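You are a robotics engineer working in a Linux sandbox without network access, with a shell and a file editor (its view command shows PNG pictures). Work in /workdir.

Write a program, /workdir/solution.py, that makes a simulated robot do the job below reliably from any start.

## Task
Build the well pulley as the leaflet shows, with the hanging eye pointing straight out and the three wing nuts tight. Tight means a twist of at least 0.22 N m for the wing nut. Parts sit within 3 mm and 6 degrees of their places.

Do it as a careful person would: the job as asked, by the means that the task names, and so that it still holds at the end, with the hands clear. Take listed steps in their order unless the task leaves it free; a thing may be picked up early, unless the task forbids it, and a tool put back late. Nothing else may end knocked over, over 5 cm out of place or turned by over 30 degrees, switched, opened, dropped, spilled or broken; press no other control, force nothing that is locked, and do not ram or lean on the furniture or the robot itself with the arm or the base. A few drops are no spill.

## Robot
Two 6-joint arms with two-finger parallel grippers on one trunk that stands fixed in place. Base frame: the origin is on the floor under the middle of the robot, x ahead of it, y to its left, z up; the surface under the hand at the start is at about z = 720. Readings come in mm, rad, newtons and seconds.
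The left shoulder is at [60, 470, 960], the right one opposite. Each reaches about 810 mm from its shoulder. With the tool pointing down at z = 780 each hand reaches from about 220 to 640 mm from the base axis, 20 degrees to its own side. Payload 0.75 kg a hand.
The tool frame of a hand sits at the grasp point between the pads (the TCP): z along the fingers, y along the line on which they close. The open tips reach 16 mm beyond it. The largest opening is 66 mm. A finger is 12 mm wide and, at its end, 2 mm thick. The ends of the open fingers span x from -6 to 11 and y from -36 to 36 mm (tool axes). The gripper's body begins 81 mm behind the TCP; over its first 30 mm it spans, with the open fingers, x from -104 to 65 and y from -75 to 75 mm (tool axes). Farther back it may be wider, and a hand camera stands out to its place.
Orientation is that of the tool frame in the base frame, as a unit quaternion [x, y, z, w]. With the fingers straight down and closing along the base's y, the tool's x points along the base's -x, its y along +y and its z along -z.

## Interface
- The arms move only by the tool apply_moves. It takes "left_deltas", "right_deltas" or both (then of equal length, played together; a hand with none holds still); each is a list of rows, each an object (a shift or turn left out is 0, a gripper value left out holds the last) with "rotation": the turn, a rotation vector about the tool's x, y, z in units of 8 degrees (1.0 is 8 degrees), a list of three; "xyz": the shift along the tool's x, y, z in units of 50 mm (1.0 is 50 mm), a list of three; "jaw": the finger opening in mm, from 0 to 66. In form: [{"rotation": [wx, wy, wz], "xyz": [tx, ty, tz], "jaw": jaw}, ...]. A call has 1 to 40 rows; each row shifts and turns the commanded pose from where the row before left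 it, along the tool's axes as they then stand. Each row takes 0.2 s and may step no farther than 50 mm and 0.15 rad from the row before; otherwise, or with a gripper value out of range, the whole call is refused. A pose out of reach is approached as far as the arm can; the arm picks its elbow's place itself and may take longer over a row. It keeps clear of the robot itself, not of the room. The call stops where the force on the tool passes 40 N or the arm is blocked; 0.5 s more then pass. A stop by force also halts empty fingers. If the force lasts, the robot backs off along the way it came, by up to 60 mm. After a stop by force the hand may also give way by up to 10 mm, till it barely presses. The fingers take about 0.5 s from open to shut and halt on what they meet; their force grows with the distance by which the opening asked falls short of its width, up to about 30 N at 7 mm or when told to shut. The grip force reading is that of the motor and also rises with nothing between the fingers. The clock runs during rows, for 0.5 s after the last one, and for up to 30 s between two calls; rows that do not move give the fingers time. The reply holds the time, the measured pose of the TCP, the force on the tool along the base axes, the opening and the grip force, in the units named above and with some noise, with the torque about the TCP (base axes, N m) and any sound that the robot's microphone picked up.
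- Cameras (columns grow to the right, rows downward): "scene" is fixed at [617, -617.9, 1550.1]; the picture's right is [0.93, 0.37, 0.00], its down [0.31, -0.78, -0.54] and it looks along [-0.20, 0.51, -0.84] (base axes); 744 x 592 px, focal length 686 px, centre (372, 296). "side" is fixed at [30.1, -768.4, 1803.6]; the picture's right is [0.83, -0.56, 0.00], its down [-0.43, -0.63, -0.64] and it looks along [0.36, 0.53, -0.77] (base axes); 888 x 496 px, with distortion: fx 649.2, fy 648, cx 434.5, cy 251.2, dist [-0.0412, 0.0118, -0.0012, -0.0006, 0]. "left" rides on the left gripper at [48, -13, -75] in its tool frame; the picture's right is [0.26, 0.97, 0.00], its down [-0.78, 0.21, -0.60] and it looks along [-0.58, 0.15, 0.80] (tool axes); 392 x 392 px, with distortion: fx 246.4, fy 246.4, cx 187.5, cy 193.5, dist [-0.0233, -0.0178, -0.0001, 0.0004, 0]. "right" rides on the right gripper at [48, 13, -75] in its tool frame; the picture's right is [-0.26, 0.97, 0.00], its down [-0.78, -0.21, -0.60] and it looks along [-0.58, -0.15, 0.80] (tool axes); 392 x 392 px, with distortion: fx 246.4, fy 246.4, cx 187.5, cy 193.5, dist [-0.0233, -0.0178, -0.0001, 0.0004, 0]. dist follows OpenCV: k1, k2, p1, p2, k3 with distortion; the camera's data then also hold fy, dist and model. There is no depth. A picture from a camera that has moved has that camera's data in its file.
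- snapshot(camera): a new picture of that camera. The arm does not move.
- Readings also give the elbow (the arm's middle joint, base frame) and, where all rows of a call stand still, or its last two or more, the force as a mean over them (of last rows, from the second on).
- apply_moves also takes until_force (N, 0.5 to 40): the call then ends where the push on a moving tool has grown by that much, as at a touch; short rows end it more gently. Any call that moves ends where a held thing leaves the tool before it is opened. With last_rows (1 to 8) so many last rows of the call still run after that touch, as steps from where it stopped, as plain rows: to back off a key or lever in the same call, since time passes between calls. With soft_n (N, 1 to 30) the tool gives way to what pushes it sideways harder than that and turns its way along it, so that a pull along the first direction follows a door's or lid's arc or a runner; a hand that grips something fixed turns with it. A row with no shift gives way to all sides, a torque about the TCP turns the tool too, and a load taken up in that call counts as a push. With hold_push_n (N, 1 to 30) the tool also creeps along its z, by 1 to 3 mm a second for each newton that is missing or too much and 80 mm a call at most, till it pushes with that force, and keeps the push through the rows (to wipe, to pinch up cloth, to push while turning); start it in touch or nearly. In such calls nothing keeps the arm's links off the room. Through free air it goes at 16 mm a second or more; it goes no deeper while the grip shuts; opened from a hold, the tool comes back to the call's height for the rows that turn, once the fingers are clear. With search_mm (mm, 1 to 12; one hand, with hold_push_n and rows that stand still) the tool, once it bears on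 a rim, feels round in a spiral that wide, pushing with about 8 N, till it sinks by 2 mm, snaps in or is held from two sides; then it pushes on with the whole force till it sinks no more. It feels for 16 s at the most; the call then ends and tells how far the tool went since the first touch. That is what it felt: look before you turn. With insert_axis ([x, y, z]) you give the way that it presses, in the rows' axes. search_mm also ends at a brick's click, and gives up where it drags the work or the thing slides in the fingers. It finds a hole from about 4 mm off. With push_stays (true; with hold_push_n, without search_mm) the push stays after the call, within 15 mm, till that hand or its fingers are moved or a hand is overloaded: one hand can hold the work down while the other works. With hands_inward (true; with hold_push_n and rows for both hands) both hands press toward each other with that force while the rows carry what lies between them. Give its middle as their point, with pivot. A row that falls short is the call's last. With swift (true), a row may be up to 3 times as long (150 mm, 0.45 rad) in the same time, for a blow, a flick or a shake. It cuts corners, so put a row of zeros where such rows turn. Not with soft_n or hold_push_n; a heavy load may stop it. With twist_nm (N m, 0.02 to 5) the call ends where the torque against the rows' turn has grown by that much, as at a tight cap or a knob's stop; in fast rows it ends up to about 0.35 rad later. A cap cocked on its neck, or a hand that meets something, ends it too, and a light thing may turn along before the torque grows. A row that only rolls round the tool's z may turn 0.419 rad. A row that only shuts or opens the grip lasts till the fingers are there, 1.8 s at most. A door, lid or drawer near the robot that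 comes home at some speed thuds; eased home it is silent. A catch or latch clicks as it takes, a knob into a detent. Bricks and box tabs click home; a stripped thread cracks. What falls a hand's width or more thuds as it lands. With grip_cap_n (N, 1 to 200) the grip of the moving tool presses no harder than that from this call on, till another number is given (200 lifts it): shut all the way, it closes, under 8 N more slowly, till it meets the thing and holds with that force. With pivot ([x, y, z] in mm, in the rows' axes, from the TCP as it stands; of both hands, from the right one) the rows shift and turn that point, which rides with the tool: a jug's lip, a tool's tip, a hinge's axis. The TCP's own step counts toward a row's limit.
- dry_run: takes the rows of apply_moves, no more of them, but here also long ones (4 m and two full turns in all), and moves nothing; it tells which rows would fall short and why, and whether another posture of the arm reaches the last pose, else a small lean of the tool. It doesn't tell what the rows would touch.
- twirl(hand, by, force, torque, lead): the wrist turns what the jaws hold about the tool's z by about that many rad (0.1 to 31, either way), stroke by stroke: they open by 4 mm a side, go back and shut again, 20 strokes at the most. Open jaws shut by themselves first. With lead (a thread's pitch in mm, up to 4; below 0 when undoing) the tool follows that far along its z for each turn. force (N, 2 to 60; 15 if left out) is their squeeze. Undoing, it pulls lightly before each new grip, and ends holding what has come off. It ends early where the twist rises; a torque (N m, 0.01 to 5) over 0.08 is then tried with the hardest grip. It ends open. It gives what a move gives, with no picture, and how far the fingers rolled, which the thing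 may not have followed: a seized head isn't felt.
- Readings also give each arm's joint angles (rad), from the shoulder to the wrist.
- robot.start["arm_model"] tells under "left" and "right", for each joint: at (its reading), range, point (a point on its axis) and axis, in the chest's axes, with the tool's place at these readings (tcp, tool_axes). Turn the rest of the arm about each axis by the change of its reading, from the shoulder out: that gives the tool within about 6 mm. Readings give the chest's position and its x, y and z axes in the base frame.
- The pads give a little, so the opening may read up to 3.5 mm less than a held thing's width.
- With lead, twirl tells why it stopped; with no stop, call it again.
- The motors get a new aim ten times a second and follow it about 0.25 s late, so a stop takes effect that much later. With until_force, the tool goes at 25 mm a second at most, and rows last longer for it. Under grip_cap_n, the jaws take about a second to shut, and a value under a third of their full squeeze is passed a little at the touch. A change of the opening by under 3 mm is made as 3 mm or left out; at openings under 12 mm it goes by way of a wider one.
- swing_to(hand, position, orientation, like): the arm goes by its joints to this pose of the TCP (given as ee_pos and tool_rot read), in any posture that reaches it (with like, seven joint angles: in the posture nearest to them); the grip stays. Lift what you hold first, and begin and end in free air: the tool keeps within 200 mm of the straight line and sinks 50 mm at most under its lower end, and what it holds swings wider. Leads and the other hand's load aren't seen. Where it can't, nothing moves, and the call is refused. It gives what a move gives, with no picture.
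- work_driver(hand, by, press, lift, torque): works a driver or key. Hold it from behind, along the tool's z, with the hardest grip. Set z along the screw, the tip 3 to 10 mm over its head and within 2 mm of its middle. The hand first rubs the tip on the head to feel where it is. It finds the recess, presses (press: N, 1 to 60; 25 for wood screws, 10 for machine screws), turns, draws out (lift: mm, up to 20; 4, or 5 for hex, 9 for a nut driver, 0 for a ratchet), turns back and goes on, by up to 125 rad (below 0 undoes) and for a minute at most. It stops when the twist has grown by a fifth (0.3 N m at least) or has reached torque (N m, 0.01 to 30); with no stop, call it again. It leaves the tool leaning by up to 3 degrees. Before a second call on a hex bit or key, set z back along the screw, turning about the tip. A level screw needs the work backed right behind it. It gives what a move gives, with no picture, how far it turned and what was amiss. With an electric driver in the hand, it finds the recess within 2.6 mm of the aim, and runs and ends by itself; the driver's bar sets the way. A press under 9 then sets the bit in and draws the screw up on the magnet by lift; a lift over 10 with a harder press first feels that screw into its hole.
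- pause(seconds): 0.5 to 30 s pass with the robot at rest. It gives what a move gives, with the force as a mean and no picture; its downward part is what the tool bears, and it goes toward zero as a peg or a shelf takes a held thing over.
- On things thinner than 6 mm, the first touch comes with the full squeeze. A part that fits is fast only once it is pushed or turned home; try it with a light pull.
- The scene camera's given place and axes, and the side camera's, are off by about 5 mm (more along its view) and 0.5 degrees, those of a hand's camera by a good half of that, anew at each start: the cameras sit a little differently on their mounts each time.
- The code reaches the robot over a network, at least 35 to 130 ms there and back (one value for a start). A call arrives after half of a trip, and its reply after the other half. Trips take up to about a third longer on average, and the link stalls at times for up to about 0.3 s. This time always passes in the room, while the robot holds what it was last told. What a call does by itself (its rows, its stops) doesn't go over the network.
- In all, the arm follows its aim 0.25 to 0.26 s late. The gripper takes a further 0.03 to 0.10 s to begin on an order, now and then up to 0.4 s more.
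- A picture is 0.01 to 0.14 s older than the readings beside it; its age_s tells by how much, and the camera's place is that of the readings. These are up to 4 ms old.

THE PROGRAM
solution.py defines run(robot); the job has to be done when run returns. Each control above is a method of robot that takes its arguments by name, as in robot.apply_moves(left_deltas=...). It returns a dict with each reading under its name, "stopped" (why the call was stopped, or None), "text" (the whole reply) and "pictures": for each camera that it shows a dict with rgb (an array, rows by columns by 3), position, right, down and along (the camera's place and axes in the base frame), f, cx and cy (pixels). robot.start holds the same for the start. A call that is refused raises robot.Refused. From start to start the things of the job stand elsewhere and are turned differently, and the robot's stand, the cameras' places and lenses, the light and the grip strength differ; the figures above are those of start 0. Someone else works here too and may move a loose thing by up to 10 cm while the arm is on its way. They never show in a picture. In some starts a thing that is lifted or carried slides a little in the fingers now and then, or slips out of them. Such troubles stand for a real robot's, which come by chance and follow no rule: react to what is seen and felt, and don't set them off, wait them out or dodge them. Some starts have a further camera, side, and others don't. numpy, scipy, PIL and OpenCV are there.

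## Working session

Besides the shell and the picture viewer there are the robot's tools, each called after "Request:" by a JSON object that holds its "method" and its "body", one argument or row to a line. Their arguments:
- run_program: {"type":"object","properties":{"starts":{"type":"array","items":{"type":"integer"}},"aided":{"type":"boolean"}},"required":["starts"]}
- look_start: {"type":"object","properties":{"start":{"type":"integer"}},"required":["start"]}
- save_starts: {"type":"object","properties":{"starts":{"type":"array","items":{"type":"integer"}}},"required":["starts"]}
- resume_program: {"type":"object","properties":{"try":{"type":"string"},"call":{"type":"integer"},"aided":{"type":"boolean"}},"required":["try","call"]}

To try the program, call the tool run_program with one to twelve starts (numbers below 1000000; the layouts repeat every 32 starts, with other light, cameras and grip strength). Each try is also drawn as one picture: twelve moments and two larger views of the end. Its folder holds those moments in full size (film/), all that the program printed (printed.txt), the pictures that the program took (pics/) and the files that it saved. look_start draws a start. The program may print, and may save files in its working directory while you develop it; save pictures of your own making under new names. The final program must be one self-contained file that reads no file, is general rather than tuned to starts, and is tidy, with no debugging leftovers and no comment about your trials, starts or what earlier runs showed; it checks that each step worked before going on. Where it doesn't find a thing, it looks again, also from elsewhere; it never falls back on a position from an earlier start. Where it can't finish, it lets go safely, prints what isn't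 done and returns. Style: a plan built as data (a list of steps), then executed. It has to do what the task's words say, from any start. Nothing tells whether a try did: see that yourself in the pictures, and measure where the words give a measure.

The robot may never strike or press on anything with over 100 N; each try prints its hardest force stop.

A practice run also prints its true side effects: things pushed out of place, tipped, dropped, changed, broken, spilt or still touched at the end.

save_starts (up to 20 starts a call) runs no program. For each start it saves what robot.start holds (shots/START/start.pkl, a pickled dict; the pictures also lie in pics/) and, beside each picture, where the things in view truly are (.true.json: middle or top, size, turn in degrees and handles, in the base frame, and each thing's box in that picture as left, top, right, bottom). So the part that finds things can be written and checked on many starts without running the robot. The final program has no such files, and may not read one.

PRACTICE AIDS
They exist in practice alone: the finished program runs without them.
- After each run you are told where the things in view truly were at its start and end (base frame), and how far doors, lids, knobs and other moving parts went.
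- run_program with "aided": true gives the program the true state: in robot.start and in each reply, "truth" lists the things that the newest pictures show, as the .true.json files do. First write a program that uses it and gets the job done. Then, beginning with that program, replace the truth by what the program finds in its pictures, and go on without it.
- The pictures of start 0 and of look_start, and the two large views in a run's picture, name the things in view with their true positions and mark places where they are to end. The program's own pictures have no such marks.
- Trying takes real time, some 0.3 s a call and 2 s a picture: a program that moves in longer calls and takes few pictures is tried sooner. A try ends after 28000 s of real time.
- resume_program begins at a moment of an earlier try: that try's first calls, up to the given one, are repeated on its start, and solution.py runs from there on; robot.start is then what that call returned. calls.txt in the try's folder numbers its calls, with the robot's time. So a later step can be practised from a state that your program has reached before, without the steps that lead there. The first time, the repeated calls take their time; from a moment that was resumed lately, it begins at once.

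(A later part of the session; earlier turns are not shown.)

Request:
{"method": "run_program", "body": {
  "starts": [3],
  "aided": true
}}

```text
start 3: the program ran to its end; ended at 47 s after 51 calls; force stops 0; side effects: none; picture: runs/004_start3/film.png
truly, at the start (base frame, mm): studded strap middle [422.0, -42.0, 753.0], turned -90.0 degrees; nylon washer middle [410.0, -290.0, 739.0], turned -90.0 degrees; nylon washer middle [410.0, -348.0, 739.0], turned -90.0 degrees; brass bush middle [311.0, -229.0, 742.0], turned -142.0 degrees; pulley wheel middle [428.0, 240.0, 742.0], turned 96.0 degrees; spacer sleeve middle [356.0, -245.0, 747.0], turned -4.0 degrees; hanging eye middle [480.0, -319.0, 745.0], turned -90.0 degrees; drilled strap middle [397.0, 351.0, 739.0], turned 3.0 degrees; wing nut middle [537.0, -236.0, 726.0], turned 99.0 degrees; wing nut middle [343.0, -290.0, 739.0], turned -90.0 degrees; wing nut middle [343.0, -348.0, 739.0], turned -90.0 degrees; rubber work mat middle [422.0, -42.0, 722.0], turned -90.0 degrees; small parts board middle [415.0, -290.0, 732.0], turned -90.0 degrees; leaflet middle [650.0, -10.0, 853.0], turned -90.0 degrees; wheel board middle [401.0, 281.0, 729.0], turned -87.0 degrees; blue t-shirt middle [464.0, -656.0, 765.0], its own corners (two of the hem, then the upper outer ends) [[563.0, -700.0, 722.0], [530.0, -681.0, 721.0], [560.0, -616.0, 750.0], [561.0, -631.0, 724.0]], the middle of its top edge [405.0, -634.0, 798.0], 12% lying open
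truly, at the end (base frame, mm): studded strap middle [422.0, -41.0, 753.0], turned -90.0 degrees; nylon washer middle [437.0, -274.0, 739.0], turned -85.0 degrees; nylon washer middle [442.0, -332.0, 739.0], turned -85.0 degrees; brass bush middle [313.0, -224.0, 728.0], turned -88.0 degrees; pulley wheel middle [428.0, 240.0, 742.0], turned 96.0 degrees; spacer sleeve middle [379.0, -234.0, 747.0], turned 2.0 degrees; hanging eye middle [535.0, -277.0, 745.0], turned -21.0 degrees; drilled strap middle [397.0, 351.0, 739.0], turned 3.0 degrees; wing nut middle [555.0, -228.0, 726.0], turned 97.0 degrees; wing nut middle [371.0, -280.0, 739.0], turned -85.0 degrees; wing nut middle [376.0, -338.0, 739.0], turned -85.0 degrees; wheel board middle [401.0, 281.0, 729.0], turned -87.0 degrees; rubber work mat middle [422.0, -41.0, 722.0], turned -90.0 degrees; small parts board middle [443.0, -273.0, 732.0], turned -84.0 degrees; leaflet middle [651.0, 10.0, 853.0], turned -90.0 degrees; low wooden stool middle [613.0, 600.0, 790.0], turned -93.0 degrees
[-0.3  0.3 -0.1] None t 17.0 F [-5.8, -3.4, 2.4] real 0.7 []
right 12 [ 343. -290.  775.] err [0.7 0.2 2.1] [-0.  -0.2 -0.2] None t 20.2 F [-0.3, -0.1, 2.1] real 2.18 []
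right 6 [ 343. -290.  775.] err [1.  0.5 2. ] [ 0.1 -0.2  0.4] None t 22.2 F [-2.5, -1.1, 1.9] real 1.24 []
right 6 [ 480. -319.  800.] err [-2.3  1.2  1.6] [0.2 0.  0.6] None t 24.1 F [-7.8, -2.6, 2.3] real 1.24 []
right 2 [ 410. -290.  780.] err [ 1.3 -1.2 -6.2] [-0.5  1.1  0. ] None t 25.2 F [6.5, 3.4, -3.9] real 0.74 []
right 4 [ 537. -236.  770.] err [-0.4 -1.1  0.8] [ 0.   0.2 -0.2] None t 26.6 F [-10.6, -5.7, 1.5] real 3.15 []
right 8 [ 537. -236.  770.] err [ 1.1 -0.5  0.5] [-0.1  0.1 -0.7] None t 28.9 F [2.6, 1.4, 0.9] real 2.59 []
right 5 [ 420. -100.  850.] err [ -4.   -5.5 -21.7] [-1.9  1.5  0.3] None t 30.6 F [-2.8, -1.6, -4.9] real 1.09 []
right 2 [420. -42. 820.] err [ 0.3 -3.3  1.1] [-0.4  0.   0.3] None t 31.7 F [-8.6, -10.2, 0.5] real 0.77 []
right 4 [420. -42. 820.] err [ -1.2  -2.9 -17.3] [-1.9  1.1 -0.4] None t 33.1 F [9.1, 9.7, -2.2] real 1.03 []
right 8 [ 420. -110.  810.] err [ -0.5  -2.2 -15.3] [-1.3  0.6  0.3] None t 35.4 F [7.4, 7.3, -3.6] real 1.59 []
right 12 [ 420. -110.  810.] err [ -1.5  -3.9 -13.9] [-1.4  1.1 -0.2] None t 38.4 F [0.7, 0.5, -3.0] real 2.17 []
time: 41.1
left_ee_pos: [378.9, 280.4, 896.3]
left_tool_rot: [-0.002, 1.0, -0.004, -0.004]
left_ft_force: [2.3, -2.0, -1.2]
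left_mean force: [2.11, -1.19, -1.05]
left_wrist_torque: [0.04, 0.02, -0.01]
left_grip_width: 65.9
left_finger_force: 0.1
left_joint angles: [0.531, 0.176, 0.0, 1.913, 0.012, 1.056, 0.529]
left_elbow: [156.0, 414.0, 1245.0]
right_ee_pos: [418.7, -113.1, 796.7]
right_tool_rot: [-0.707, 0.707, -0.002, -0.014]
right_ft_force: [0.6, 1.0, -2.4]
right_mean force: [0.39, 0.76, -2.78]
right_wrist_torque: [0.07, -0.13, 0.01]
right_grip_width: 65.9
right_finger_force: 0.0
right_joint angles: [0.784, 0.749, 0.0, 1.319, -0.005, 1.103, -0.784]
right_elbow: [234.8, -295.0, 1138.9]
chest position: [-0.0, 0.1, 960.1]
chest axes: [[1.0, 0.0, 0.0], [0.0, 1.0, 0.0], [0.0, 0.0, 1.0]]
left 2 [400. 280. 850.] err [-3.8  0.4  3.3] [-0.6  0.1  0.1] None t 42.1 F [-7.1, 2.6, 1.0] real 0.75 []
left 2 [428. 240. 800.] err [-1.5  1.6  4.1] [-0.6  0.1  0.1] None t 43.2 F [-5.6, 4.2, 2.8] real 0.77 []
left 8 [428. 240. 800.] err [-0.2 -1.2  3.8] [-0.7 -0.   0.7] None t 45.5 F [-2.3, 2.4, 1.5] real 1.54 []
left 4 [400. 350. 790.] err [-0.9 -4.8 -5.6] [-0.3  1.1  0.2] None t 47.0 F [6.6, -2.5, -3.1] real 1.05 []
```

```bash
ls /workdir/runs/ /workdir/runs/*
```

```text
/workdir/runs/:
003_start3
004_start3

/workdir/runs/003_start3:
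calls.txt
film
film.png
pics
printed.txt
solution.py

/workdir/runs/004_start3:
calls.txt
film
film.png
log.pkl
pics
printed.txt
solution.py
```

```bash
cd /workdir/runs/004_start3; grep -v '^left_\|^right_\|chest' printed.txt | head -24 | cut -c1-170; head -8 calls.txt | cut -c1-200; ls pics | head -5; python3 -c "
import pickle,numpy as np
from PIL import Image
L=pickle.load(open('log.pkl','rb'))
ims=[r['pictures'][c]['rgb'] for k,r,_ in L if k=='snap' for c in r['pictures'] if c in('left','right')]
print(len(ims))
W=Image.new('RGB',(392*5,392*5))
for i,im in enumerate(ims[:25]): W.paste(Image.fromarray(im),((i%5)*392,(i//5)*392))
W.save('/workdir/tmp/a.png')
"
```

```text
/workdir/runs/004_start3 ['Refused', 'start']
right 4 [ 400. -290.  900.] err [ 1.7 -2.1  4.7] [ 0.2 -0.5  0.1] None t 1.4 F [-0.3, -0.7, 2.0] real 0.94 []
time: 1.4
right joints allow a turn about the tool's z of: [2.443, -3.491]
snap right 0.48
dict_keys(['stopped', 'text', 'taken', 'truth', 'pictures']) taken
right 2 [ 400. -290.  850.] err [ 2.8 -0.3  5.7] [ 0.3 -0.6  0.1] None t 2.5 F [2.1, 0.1, 2.3] real 0.66 []
left 7 [380. 280. 900.] err [-0.6 -2.  -6.1] [0.  0.9 0.1] None t 4.5 F [6.9, -5.0, -0.6] real 1.36 []
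right 4 [ 400. -290.  850.] err [-1.9 -0.1  0. ] [-0.1 -0.2 -0.1] None t 6.0 F [-9.0, -3.8, 0.4] real 0.95 []
right 7 [ 400. -290.  850.] err [ 0.5 -1.  -7.2] [-0.8  1.3 -0.7] None t 8.1 F [7.7, 3.3, -1.7] real 1.31 []
right 6 [ 400. -290.  850.] err [-0.5 -0.5 -7. ] [-0.8  1.1 -0.6] None t 10.0 F [4.8, 3.0, -1.8] real 1.18 []
right 17 [ 400. -290.  850.] err [-0.9 -0.8 -6.7] [-0.9  1.1  0.4] None t 14.1 F [6.2, 3.7, -1.7] real 2.72 []
right 6 [ 350. -330.  800.] err [-0.1  1.2 -4.2] [-0.3  0.8 -0.6] None t 15.9 F [7.2, 3.8, -4.2] real 1.26 []
right 2 [ 343. -290.  775.] err [-1.1 -2.   2.7] [-0.3  0.3 -0.1] None t 17.0 F [-5.8, -3.4, 2.4] real 0.7 []
right 12 [ 343. -290.  775.] err [0.7 0.2 2.1] [-0.  -0.2 -0.2] None t 20.2 F [-0.3, -0.1, 2.1] real 2.18 []
right 6 [ 343. -290.  775.] err [1.  0.5 2. ] [ 0.1 -0.2  0.4] None t 22.2 F [-2.5, -1.1, 1.9] real 1.24 []
right 6 [ 480. -319.  800.] err [-2.3  1.2  1.6] [0.2 0.  0.6] None t 24.1 F [-7.8, -2.6, 2.3] real 1.24 []
right 2 [ 410. -290.  780.] err [ 1.3 -1.2 -6.2] [-0.5  1.1  0. ] None t 25.2 F [6.5, 3.4, -3.9] real 0.74 []
right 4 [ 537. -236.  770.] err [-0.4 -1.1  0.8] [ 0.   0.2 -0.2] None t 26.6 F [-10.6, -5.7, 1.5] real 3.15 []
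right 8 [ 537. -236.  770.] err [ 1.1 -0.5  0.5] [-0.1  0.1 -0.7] None t 28.9 F [2.6, 1.4, 0.9] real 2.59 []
right 5 [ 420. -100.  850.] err [ -4.   -5.5 -21.7] [-1.9  1.5  0.3] None t 30.6 F [-2.8, -1.6, -4.9] real 1.09 []
right 2 [420. -42. 820.] err [ 0.3 -3.3  1.1] [-0.4  0.   0.3] None t 31.7 F [-8.6, -10.2, 0.5] real 0.77 []
right 4 [420. -42. 820.] err [ -1.2  -2.9 -17.3] [-1.9  1.1 -0.4] None t 33.1 F [9.1, 9.7, -2.2] real 1.03 []
right 8 [ 420. -110.  810.] err [ -0.5  -2.2 -15.3] [-1.3  0.6  0.3] None t 35.4 F [7.4, 7.3, -3.6] real 1.59 []
1 1.4 s apply_moves
2 1.5 s snapshot
3 2.5 s apply_moves
4 2.5 s snapshot
5 4.5 s apply_moves
6 4.6 s snapshot
7 6.0 s apply_moves
8 6.1 s snapshot
000_left.json
000_left.png
000_right.json
000_right.png
000_scene.json
24
```

View /workdir/tmp/a.png

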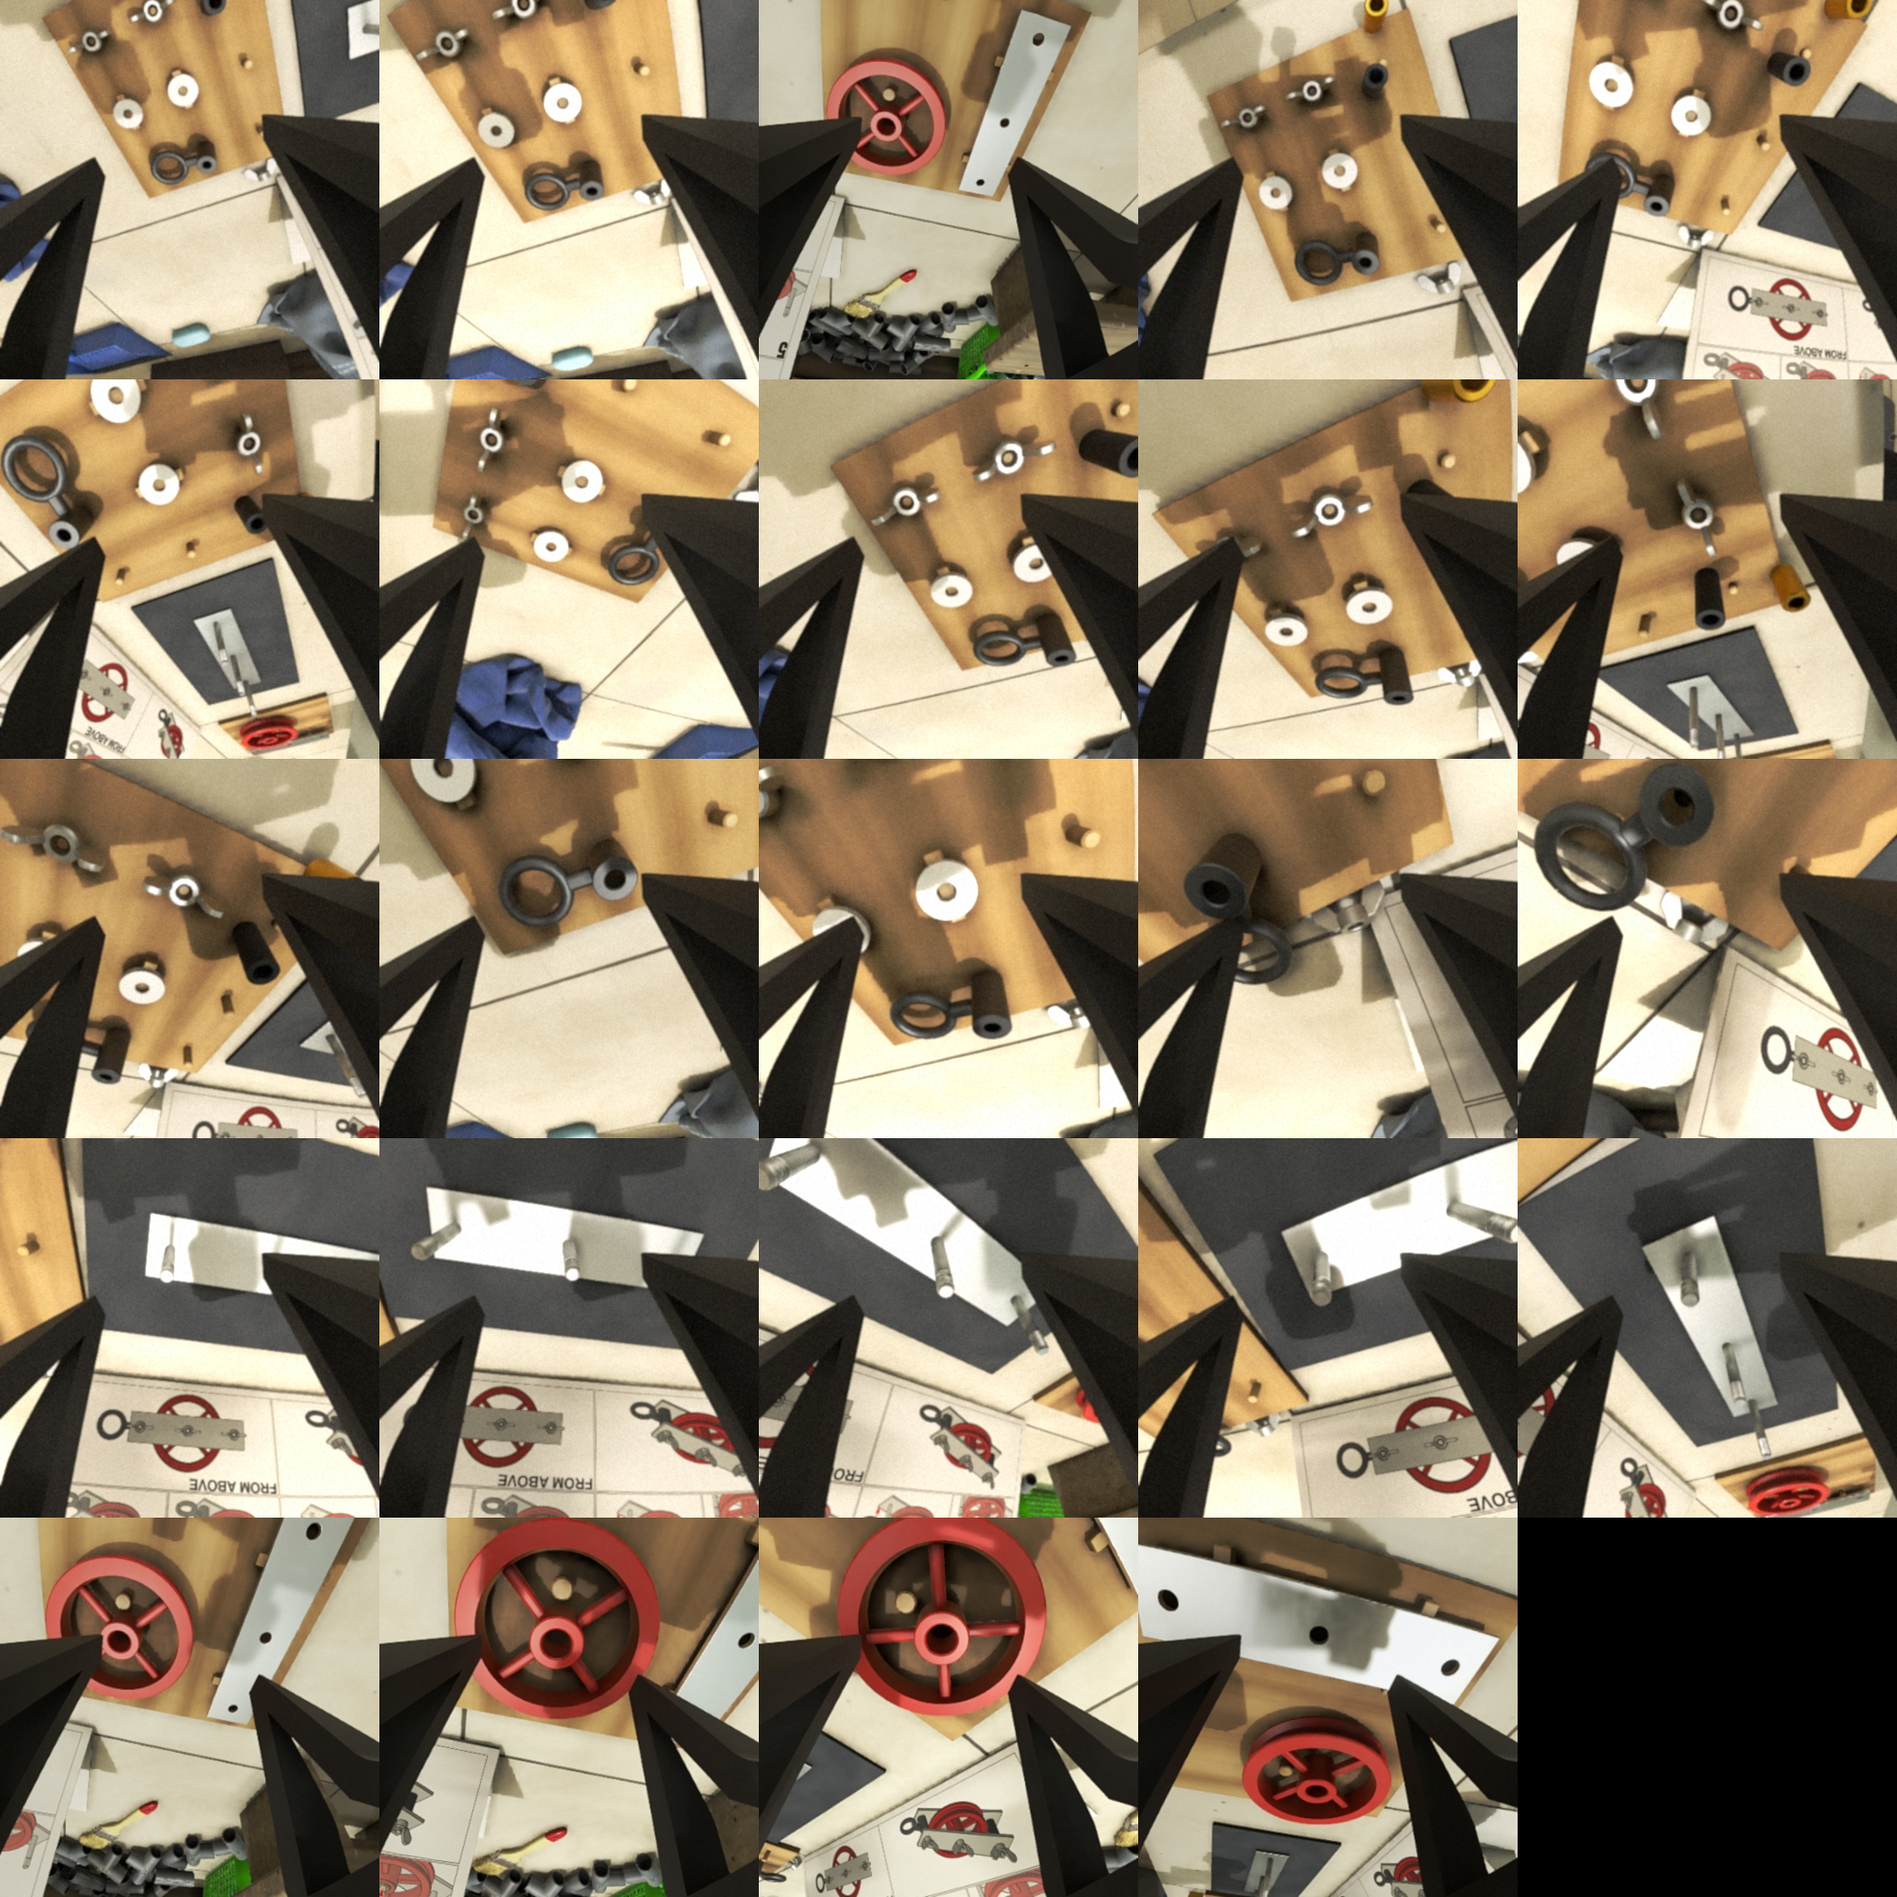

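View /workdir/runs/004_start3/film.png

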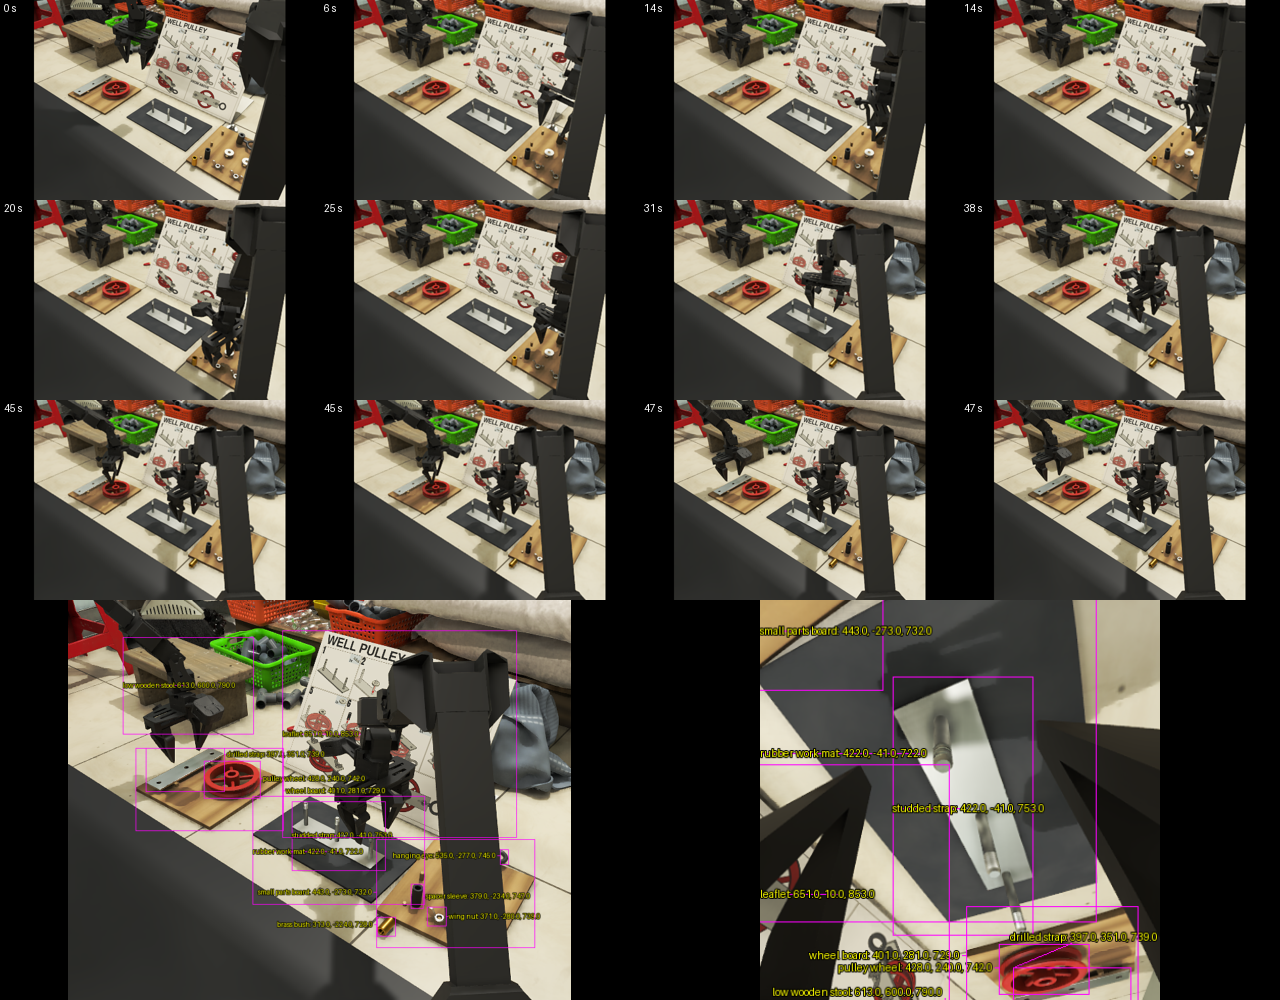

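```bash
cd /workdir; mkdir -p dev; cat > dev/kin.py <<'E'
import numpy as np
from scipy.spatial.transform import Rotation as Rot
def rot(v): return Rot.from_rotvec(v).as_matrix()
def logr(R): return Rot.from_matrix(R).as_rotvec()
J6=[0,1,3,4,5,6]
class Arm:
    def __init__(s,start,h):
        m=start['arm_model'][h]; c=np.array(start['chest position']); A=np.array(start['chest axes']).T
        s.at=np.array(m['at'])[J6]; s.pt=np.array(m['point'])[J6]@A.T+c; s.ax=np.array(m['axis'])[J6]@A.T
        s.ax/=np.linalg.norm(s.ax,axis=1)[:,None]
        s.p=A@np.array(m['tcp'])+c; R=A@np.array(m['tool_axes']).T
        u,_,v=np.linalg.svd(R); s.R=u@v
    def fk(s,q,jac=False):
        R=np.eye(3);t=np.zeros(3);P=[];X=[]
        for i in range(6):
            P.append(R@s.pt[i]+t);X.append(R@s.ax[i])
            Ri=rot(s.ax[i]*(q[i]-s.at[i]))
            t=t+R@(s.pt[i]-Ri@s.pt[i]);R=R@Ri
        p=R@s.p+t;R=R@s.R
        if not jac: return p,R
        P=np.array(P);X=np.array(X)
        return p,R,np.vstack([np.cross(X,p-P).T,X.T]),P,X
    def ik(s,p,R,q):
        q=np.array(q,float)
        for i in range(30):
            p1,R1,J,_,_=s.fk(q,True)
            e=np.r_[p-p1,logr(R@R1.T)]
            q=q+np.linalg.solve(J,e)
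            if np.abs(e).max()<1e-6:break
        return q
E
cd dev; python3 - <<'E'
import pickle,numpy as np
from kin import *
np.set_printoptions(precision=2,suppress=True,linewidth=200)
L=pickle.load(open('../runs/004_start3/log.pkl','rb'))
st=L[0][1]
h='right';A=Arm(st,h);qp=np.array(st[h+'_joint angles'])[J6]
for k,r,c in L:
    if k!='move':continue
    q=np.array(r[h+'_joint angles'])[J6]
    p,R,J,_,_=A.fk(q,True)
    qc=A.ik(*c[h],q)
    qm=A.ik(np.array(r[h+'_ee_pos']),Rot.from_quat(r[h+'_tool_rot']).as_matrix(),q)
    W=np.r_[np.array(r[h+'_ft_force'])/1000,r[h+'_wrist_torque']]
    print('fk',p-r[h+'_ee_pos'],'dq',np.degrees(q-qp).round(),'q-qc',np.degrees(q-qc),'tau',J.T@W)
    qp=q
import cv2
from PIL import Image
ims=[r['pictures'][c]['rgb'] for k,r,_ in L if k=='snap' for c in r['pictures'] if c in('left','right')]
cr=[(8,195,135),(9,185,140),(10,187,137),(10,62,85),(14,180,160),(15,172,135),(17,182,130),(12,195,135)]
W=np.zeros((800,1600,3),np.uint8)
for i,(k,x,y) in enumerate(cr):
    W[i//4*400:i//4*400+400,i%4*400:i%4*400+400]=cv2.resize(ims[k][y-50:y+50,x-50:x+50],(400,400),interpolation=cv2.INTER_CUBIC)
Image.fromarray(W).save('../tmp/a.png')
E
python3 -c "
import os
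for b in ('osmesa','egl'):
    os.system(f'MUJOCO_GL={b} python3 -c \"import mujoco; m=mujoco.MjModel.from_xml_string(chr(60)+chr(109)+chr(117)+chr(106)+chr(111)+chr(99)+chr(111)+chr(47)+chr(62)); r=mujoco.Renderer(m,100,100); print(mujoco.__version__)\" 2>&1 | tail -1')"
```

```text
fk [-0.34  0.8   0.2 ] dq [  7.  17.   3.   0. -20.   7.] q-qc [-0.26 -0.64 -0.13 -0.02  0.23 -0.43] tau [-0.15 -0.6  -0.2  -0.16  0.25 -0.04]
fk [ 0.11 -0.12 -0.1 ] dq [ 0.  5.  3. -0. -9.  0.] q-qc [-0.2  -0.61 -0.35 -0.14  0.32 -0.31] tau [-0.26 -0.98 -1.17 -0.26 -0.27 -0.08]
fk [ 0.12 -0.21 -0.05] dq [ 0.  0.  0.  0. -0.  0.] q-qc [-0.2  -0.5  -0.24 -0.02  0.09 -0.31] tau [ 0.13 -1.35 -1.42 -0.04 -0.27 -0.06]
fk [0.57 0.08 0.41] dq [ -5.  14. -19.  10.  28.  -8.] q-qc [ 0.13 -0.41  0.56 -0.09 -0.42  0.21] tau [ 0.33  0.79  3.1  -0.22  1.69  0.01]
fk [ 0.19 -0.18 -0.09] dq [  5. -12.  18. -10. -28. -36.] q-qc [-0.21  1.62 -0.87  0.02  0.71  0.53] tau [-0.3  -0.17 -2.64 -0.04 -1.52  0.05]
fk [-0.28  0.62  0.31] dq [  0.  -0.   0.  -0.  -0. -45.] q-qc [ 0.12  1.4  -0.65 -0.11  0.62  0.92] tau [ 0.08  0.12 -1.66  0.13 -1.05  0.07]
fk [0.06 0.8  0.3 ] dq [  0.  -0.   0.   0.  -0. 134.] q-qc [ 0.15  1.29 -0.55 -0.22  0.52 -0.2 ] tau [ 0.16 -0.08 -2.26  0.02 -1.34 -0.02]
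fk [-0.13 -0.11  0.19] dq [ -2.  -2.  17.   0. -15. -46.] q-qc [ 0.16  1.09 -0.65  0.09  0.46  0.74] tau [ 0.06  0.15 -2.65  0.09 -1.5   0.03]
fk [-0.23  0.   -0.1 ] dq [ 6.  4. -2. -0. -3.  6.] q-qc [-0.12 -0.53  0.17 -0.15  0.75  0.02] tau [0.05 0.58 2.72 0.07 1.5  0.02]
fk [0.37 0.44 0.37] dq [  0.   0.  -0.  -0.  -1. -90.] q-qc [ 0.03 -0.36 -0.12 -0.1   0.25  0.34] tau [ 0.04 -0.52 -0.1  -0.03  0.19 -0.01]
fk [0.21 0.34 0.47] dq [ 0.  0.  0.  0. -0. 44.] q-qc [ 0.04 -0.36 -0.12 -0.09  0.17 -0.43] tau [ 0.17 -0.29  0.72  0.03  0.39 -0.03]
fk [-0.02 -0.2   0.34] dq [-13.  11. -28.   0.  17.  32.] q-qc [ 0.13 -0.51  0.49  0.27  0.   -0.62] tau [ 0.18  0.13  2.46 -0.03  1.5  -0.08]
fk [0.11 0.15 0.34] dq [ 7. -3. 13.  0. -9.  8.] q-qc [-0.32  1.45 -1.16  0.26  0.9  -0.43] tau [ 0.04  0.3  -2.18 -0.02 -1.35 -0.01]
fk [-0.49  0.14 -0.5 ] dq [ -1.  21. -40.  -0.  19.  -1.] q-qc [-0.1  -0.13  0.19  0.15  0.15  0.06] tau [-0.26  1.38  3.59 -0.06  2.3   0.02]
fk [-0.03 -0.44  0.06] dq [  0.   0.  -1.  -0.   0. -59.] q-qc [-0.12  0.16 -0.43 -0.08  0.43  0.73] tau [-0.01 -0.86 -1.06  0.08 -0.41  0.07]
fk [0.18 0.29 0.26] dq [20. -8.  4. -0.  7. 49.] q-qc [ 0.01  2.08  0.59 -0.3  -0.34 -0.2 ] tau [ 0.47  2.74  2.13  0.12  0.41 -0.02]
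fk [-0.02  0.12 -0.57] dq [  4.  10. -17.   0.   5.   4.] q-qc [-0.13 -0.28  0.44 -0.3   0.22 -0.28] tau [-0.02  1.44  3.49 -0.03  2.53  0.  ]
fk [ 0.26 -0.63  0.18] dq [ -1.  -5.  14.   2. -17. -31.] q-qc [ 0.01  2.28 -1.06 -0.6   0.94  0.71] tau [-0.38 -0.72 -3.49 -0.09 -2.43  0.  ]
fk [ 0.45 -0.3   0.3 ] dq [-4. -3.  7. -2.  5. 56.] q-qc [-0.    1.93 -0.46 -0.55 -0.22 -0.  ] tau [ 0.01 -0.06 -2.81 -0.09 -2.26 -0.03]
fk [-0.28  0.75 -0.04] dq [  0.  -0.   0.   0.   1. -90.] q-qc [-0.02  1.81 -0.45 -0.24  0.35  0.22] tau [-0.07  1.21  0.32 -0.1  -0.35  0.  ]
fk [ 0.13 -0.15 -0.18] dq [-0. -0. -0.  0.  0. -0.] q-qc [-0.08  1.75 -0.51 -0.24  0.35  0.1 ] tau [-0.04  1.34  0.15 -0.09 -0.51 -0.03]
fk [ 0.03 -0.25 -0.38] dq [0. 0. 0. 0. 0. 0.] q-qc [-0.08  1.75 -0.51 -0.24  0.35  0.1 ] tau [ 0.29  0.97  0.21  0.03 -0.3  -0.04]
fk [0.06 0.28 0.14] dq [ 0. -0.  0.  0.  0.  0.] q-qc [-0.08  1.64 -0.51 -0.24  0.35  0.1 ] tau [ 0.38  0.89 -0.01  0.09 -0.45 -0.02]
fk [-0.32 -0.11 -0.15] dq [0. 0. 0. 0. 0. 0.] q-qc [-0.08  1.64 -0.51 -0.24  0.46  0.1 ] tau [ 0.45  1.13  0.16  0.1  -0.4  -0.02]
AttributeError: 'NoneType' object has no attribute 'glGetError'
AttributeError: 'NoneType' object has no attribute 'eglQueryString'
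```

View /workdir/tmp/a.png

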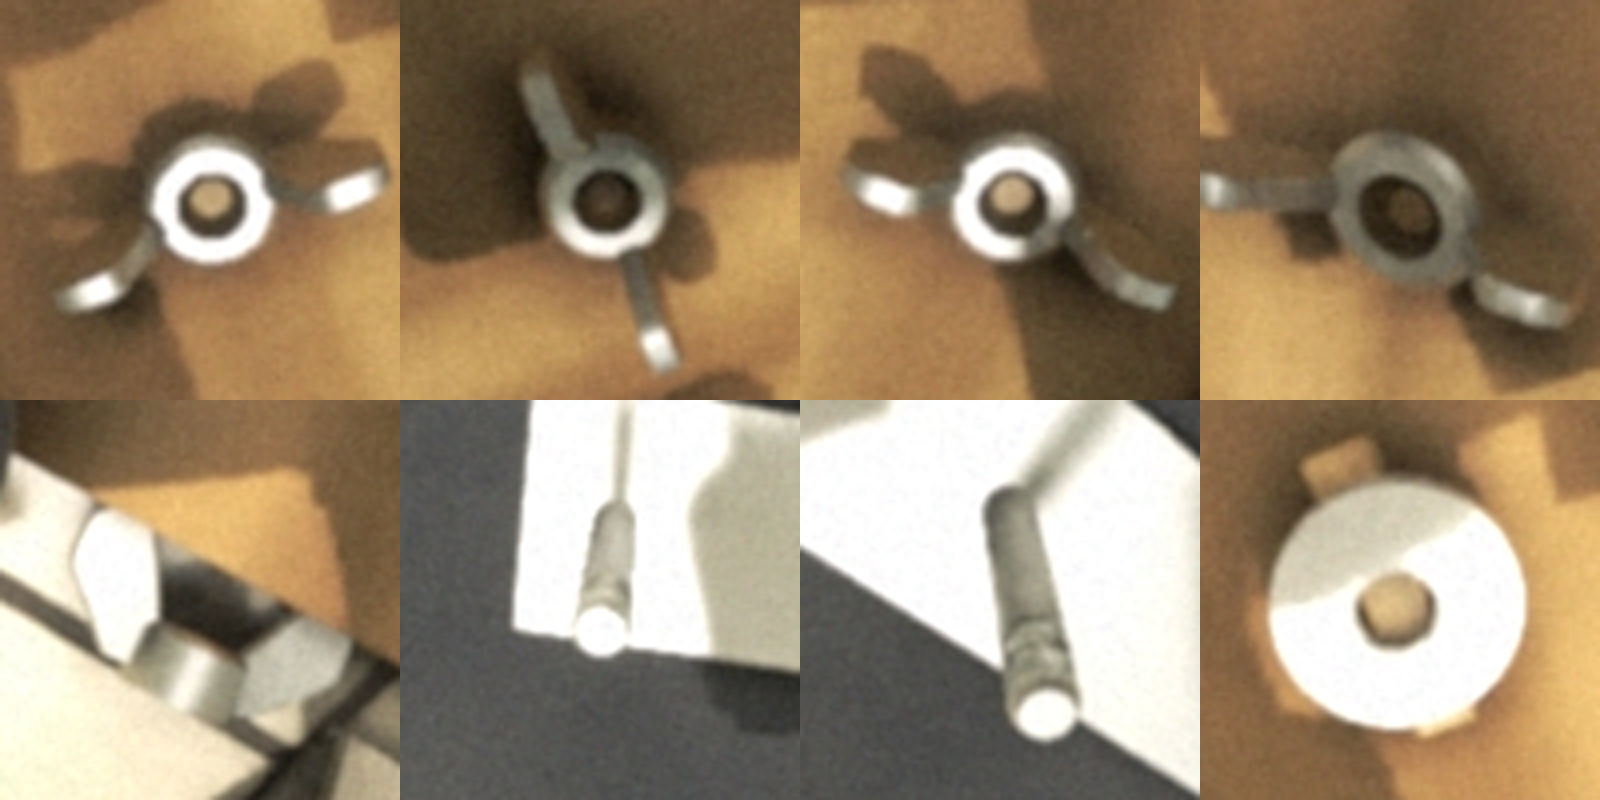

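```bash
cd /workdir; cat dev/kin.py > solution.py; cat >> solution.py <<'E'
import pickle,time
LOG=[]
def run(robot):
    st=robot.start
    cmd={h:(np.array(st[h+'_ee_pos'],float),Rot.from_quat(st[h+'_tool_rot']).as_matrix()) for h in ('left','right')}
    A={h:Arm(st,h) for h in cmd}
    LOG.append(('start',st,dict(cmd)))
    def move(h,p,R,jaw=None,step=40,n=None,tag='move',**kw):
        p0,R0=cmd[h]; p=np.array(p,float)
        rv=logr(R0.T@R)
        n=n or int(max(1,np.ceil(np.linalg.norm(p-p0)/step),np.ceil(np.linalg.norm(rv)/0.14)))
        rows=[];Rc=R0
        for i in range(n):
            row={'xyz':(Rc.T@(p-p0)/n/50).tolist(),'rotation':(rv/n/np.radians(8)).tolist()}
            if jaw is not None: row['jaw']=jaw
            rows.append(row); Rc=Rc@rot(rv/n)
        r=robot.apply_moves(**{h+'_deltas':rows},**kw)
        cmd[h]=(p,R)
        r.pop('truth',None)
        LOG.append((tag,r,dict(cmd)))
        return r
    D=np.diag([-1.,1,-1])
    def ori(yaw,tilt=0): return Rot.from_euler('z',yaw,degrees=True).as_matrix()@Rot.from_euler('y',-tilt,degrees=True).as_matrix()@D
    h='right'
    r=move(h,[400,-170,870],ori(30))
    for i in range(6): move(h,*cmd[h],n=1,tag='hold')
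    for i in range(3): move(h,*cmd[h],n=15,tag='hold')
    q=A[h].ik(*cmd[h],np.array(r[h+'_joint angles'])[J6])
    for d,n in((0.3,14),(-0.3,14),(0.1,30)):
        for i in range(n):
            q=q+np.radians(d)*np.array([1,-1,1,1,1,1])
            move(h,*A[h].fk(q),tag='step')
    for i in range(3): move(h,*cmd[h],n=10,tag='hold')
    pickle.dump(LOG,open('log.pkl','wb'))
E
```

```text
(no output)
```

Request:
{"method": "run_program", "body": {
  "starts": [3,36]
}}

```text
start 3: the program ran to its end; ended at 72 s after 71 calls; force stops 0; side effects: none; picture: runs/005_start3/film.png
truly, at the start (base frame, mm): studded strap middle [422.0, -42.0, 753.0], turned -90.0 degrees; nylon washer middle [410.0, -290.0, 739.0], turned -90.0 degrees; nylon washer middle [410.0, -348.0, 739.0], turned -90.0 degrees; brass bush middle [311.0, -229.0, 742.0], turned -142.0 degrees; pulley wheel middle [428.0, 240.0, 742.0], turned 96.0 degrees; spacer sleeve middle [356.0, -245.0, 747.0], turned -4.0 degrees; hanging eye middle [480.0, -319.0, 745.0], turned -90.0 degrees; drilled strap middle [397.0, 351.0, 739.0], turned 3.0 degrees; wing nut middle [537.0, -236.0, 726.0], turned 99.0 degrees; wing nut middle [343.0, -290.0, 739.0], turned -90.0 degrees; wing nut middle [343.0, -348.0, 739.0], turned -90.0 degrees; rubber work mat middle [422.0, -42.0, 722.0], turned -90.0 degrees; small parts board middle [415.0, -290.0, 732.0], turned -90.0 degrees; leaflet middle [650.0, -10.0, 853.0], turned -90.0 degrees; wheel board middle [401.0, 281.0, 729.0], turned -87.0 degrees; blue t-shirt middle [464.0, -656.0, 765.0], its own corners (two of the hem, then the upper outer ends) [[563.0, -700.0, 722.0], [530.0, -681.0, 721.0], [560.0, -616.0,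 750.0], [561.0, -631.0, 724.0]], the middle of its top edge [405.0, -634.0, 798.0], 12% lying open
truly, at the end (base frame, mm): studded strap middle [422.0, -42.0, 753.0], turned -90.0 degrees; nylon washer middle [410.0, -290.0, 739.0], turned -90.0 degrees; nylon washer middle [410.0, -348.0, 739.0], turned -90.0 degrees; brass bush middle [311.0, -229.0, 742.0], turned -142.0 degrees; pulley wheel middle [428.0, 240.0, 742.0], turned 96.0 degrees; spacer sleeve middle [356.0, -245.0, 747.0], turned -4.0 degrees; hanging eye middle [480.0, -319.0, 745.0], turned -90.0 degrees; drilled strap middle [397.0, 351.0, 739.0], turned 3.0 degrees; wing nut middle [537.0, -236.0, 726.0], turned 99.0 degrees; wing nut middle [343.0, -290.0, 739.0], turned -90.0 degrees; wing nut middle [343.0, -348.0, 739.0], turned -90.0 degrees; small parts board middle [415.0, -290.0, 732.0], turned -90.0 degrees; rubber work mat middle [422.0, -42.0, 722.0], turned -90.0 degrees; leaflet middle [650.0, -10.0, 853.0], turned -90.0 degrees; wheel board middle [401.0, 281.0, 729.0], turned -87.0 degrees

start 36: the program ran to its end; ended at 68 s after 71 calls; force stops 0; side effects: none; picture: runs/005_start36/film.png
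truly, at the start (base frame, mm): studded strap middle [554.0, -31.0, 753.0], turned -90.0 degrees; nylon washer middle [510.0, -290.0, 739.0], turned -90.0 degrees; nylon washer middle [510.0, -348.0, 739.0], turned -90.0 degrees; brass bush middle [399.0, -178.0, 728.0], turned 25.0 degrees; pulley wheel middle [531.0, 213.0, 742.0], turned -90.0 degrees; spacer sleeve middle [595.0, -250.0, 747.0], turned -110.0 degrees; hanging eye middle [580.0, -319.0, 745.0], turned -90.0 degrees; drilled strap middle [531.0, 328.0, 739.0], turned 0.0 degrees; wing nut middle [454.0, -219.0, 735.0], turned -163.0 degrees; wing nut middle [443.0, -290.0, 739.0], turned -90.0 degrees; wing nut middle [443.0, -348.0, 739.0], turned -90.0 degrees; small parts board middle [515.0, -290.0, 732.0], turned -90.0 degrees; rubber work mat middle [554.0, -31.0, 722.0], turned -90.0 degrees; wheel board middle [531.0, 258.0, 729.0], turned -90.0 degrees; blue t-shirt middle [564.0, -656.0, 765.0], its own corners (two of the hem, then the upper outer ends) [[663.0, -700.0, 722.0], [630.0, -681.0, 721.0], [660.0, -616.0, 750.0], [661.0, -631.0, 724.0]], the middle of its top edge [505.0, -634.0, 798.0], 12% lying open; leaflet middle [750.0, -10.0, 853.0], turned -90.0 degrees
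truly, at the end (base frame, mm): studded strap middle [554.0, -31.0, 753.0], turned -90.0 degrees; nylon washer middle [510.0, -290.0, 739.0], turned -90.0 degrees; nylon washer middle [510.0, -348.0, 739.0], turned -90.0 degrees; brass bush middle [399.0, -178.0, 728.0], turned 25.0 degrees; pulley wheel middle [531.0, 213.0, 742.0], turned -90.0 degrees; spacer sleeve middle [595.0, -250.0, 747.0], turned -110.0 degrees; hanging eye middle [580.0, -319.0, 745.0], turned -90.0 degrees; drilled strap middle [531.0, 328.0, 739.0], turned 0.0 degrees; wing nut middle [454.0, -219.0, 735.0], turned -163.0 degrees; wing nut middle [443.0, -290.0, 739.0], turned -90.0 degrees; wing nut middle [443.0, -348.0, 739.0], turned -90.0 degrees; small parts board middle [515.0, -290.0, 732.0], turned -90.0 degrees; rubber work mat middle [554.0, -31.0, 722.0], turned -90.0 degrees; wheel board middle [531.0, 258.0, 729.0], turned -90.0 degrees; leaflet middle [750.0, -10.0, 853.0], turned -90.0 degrees
```

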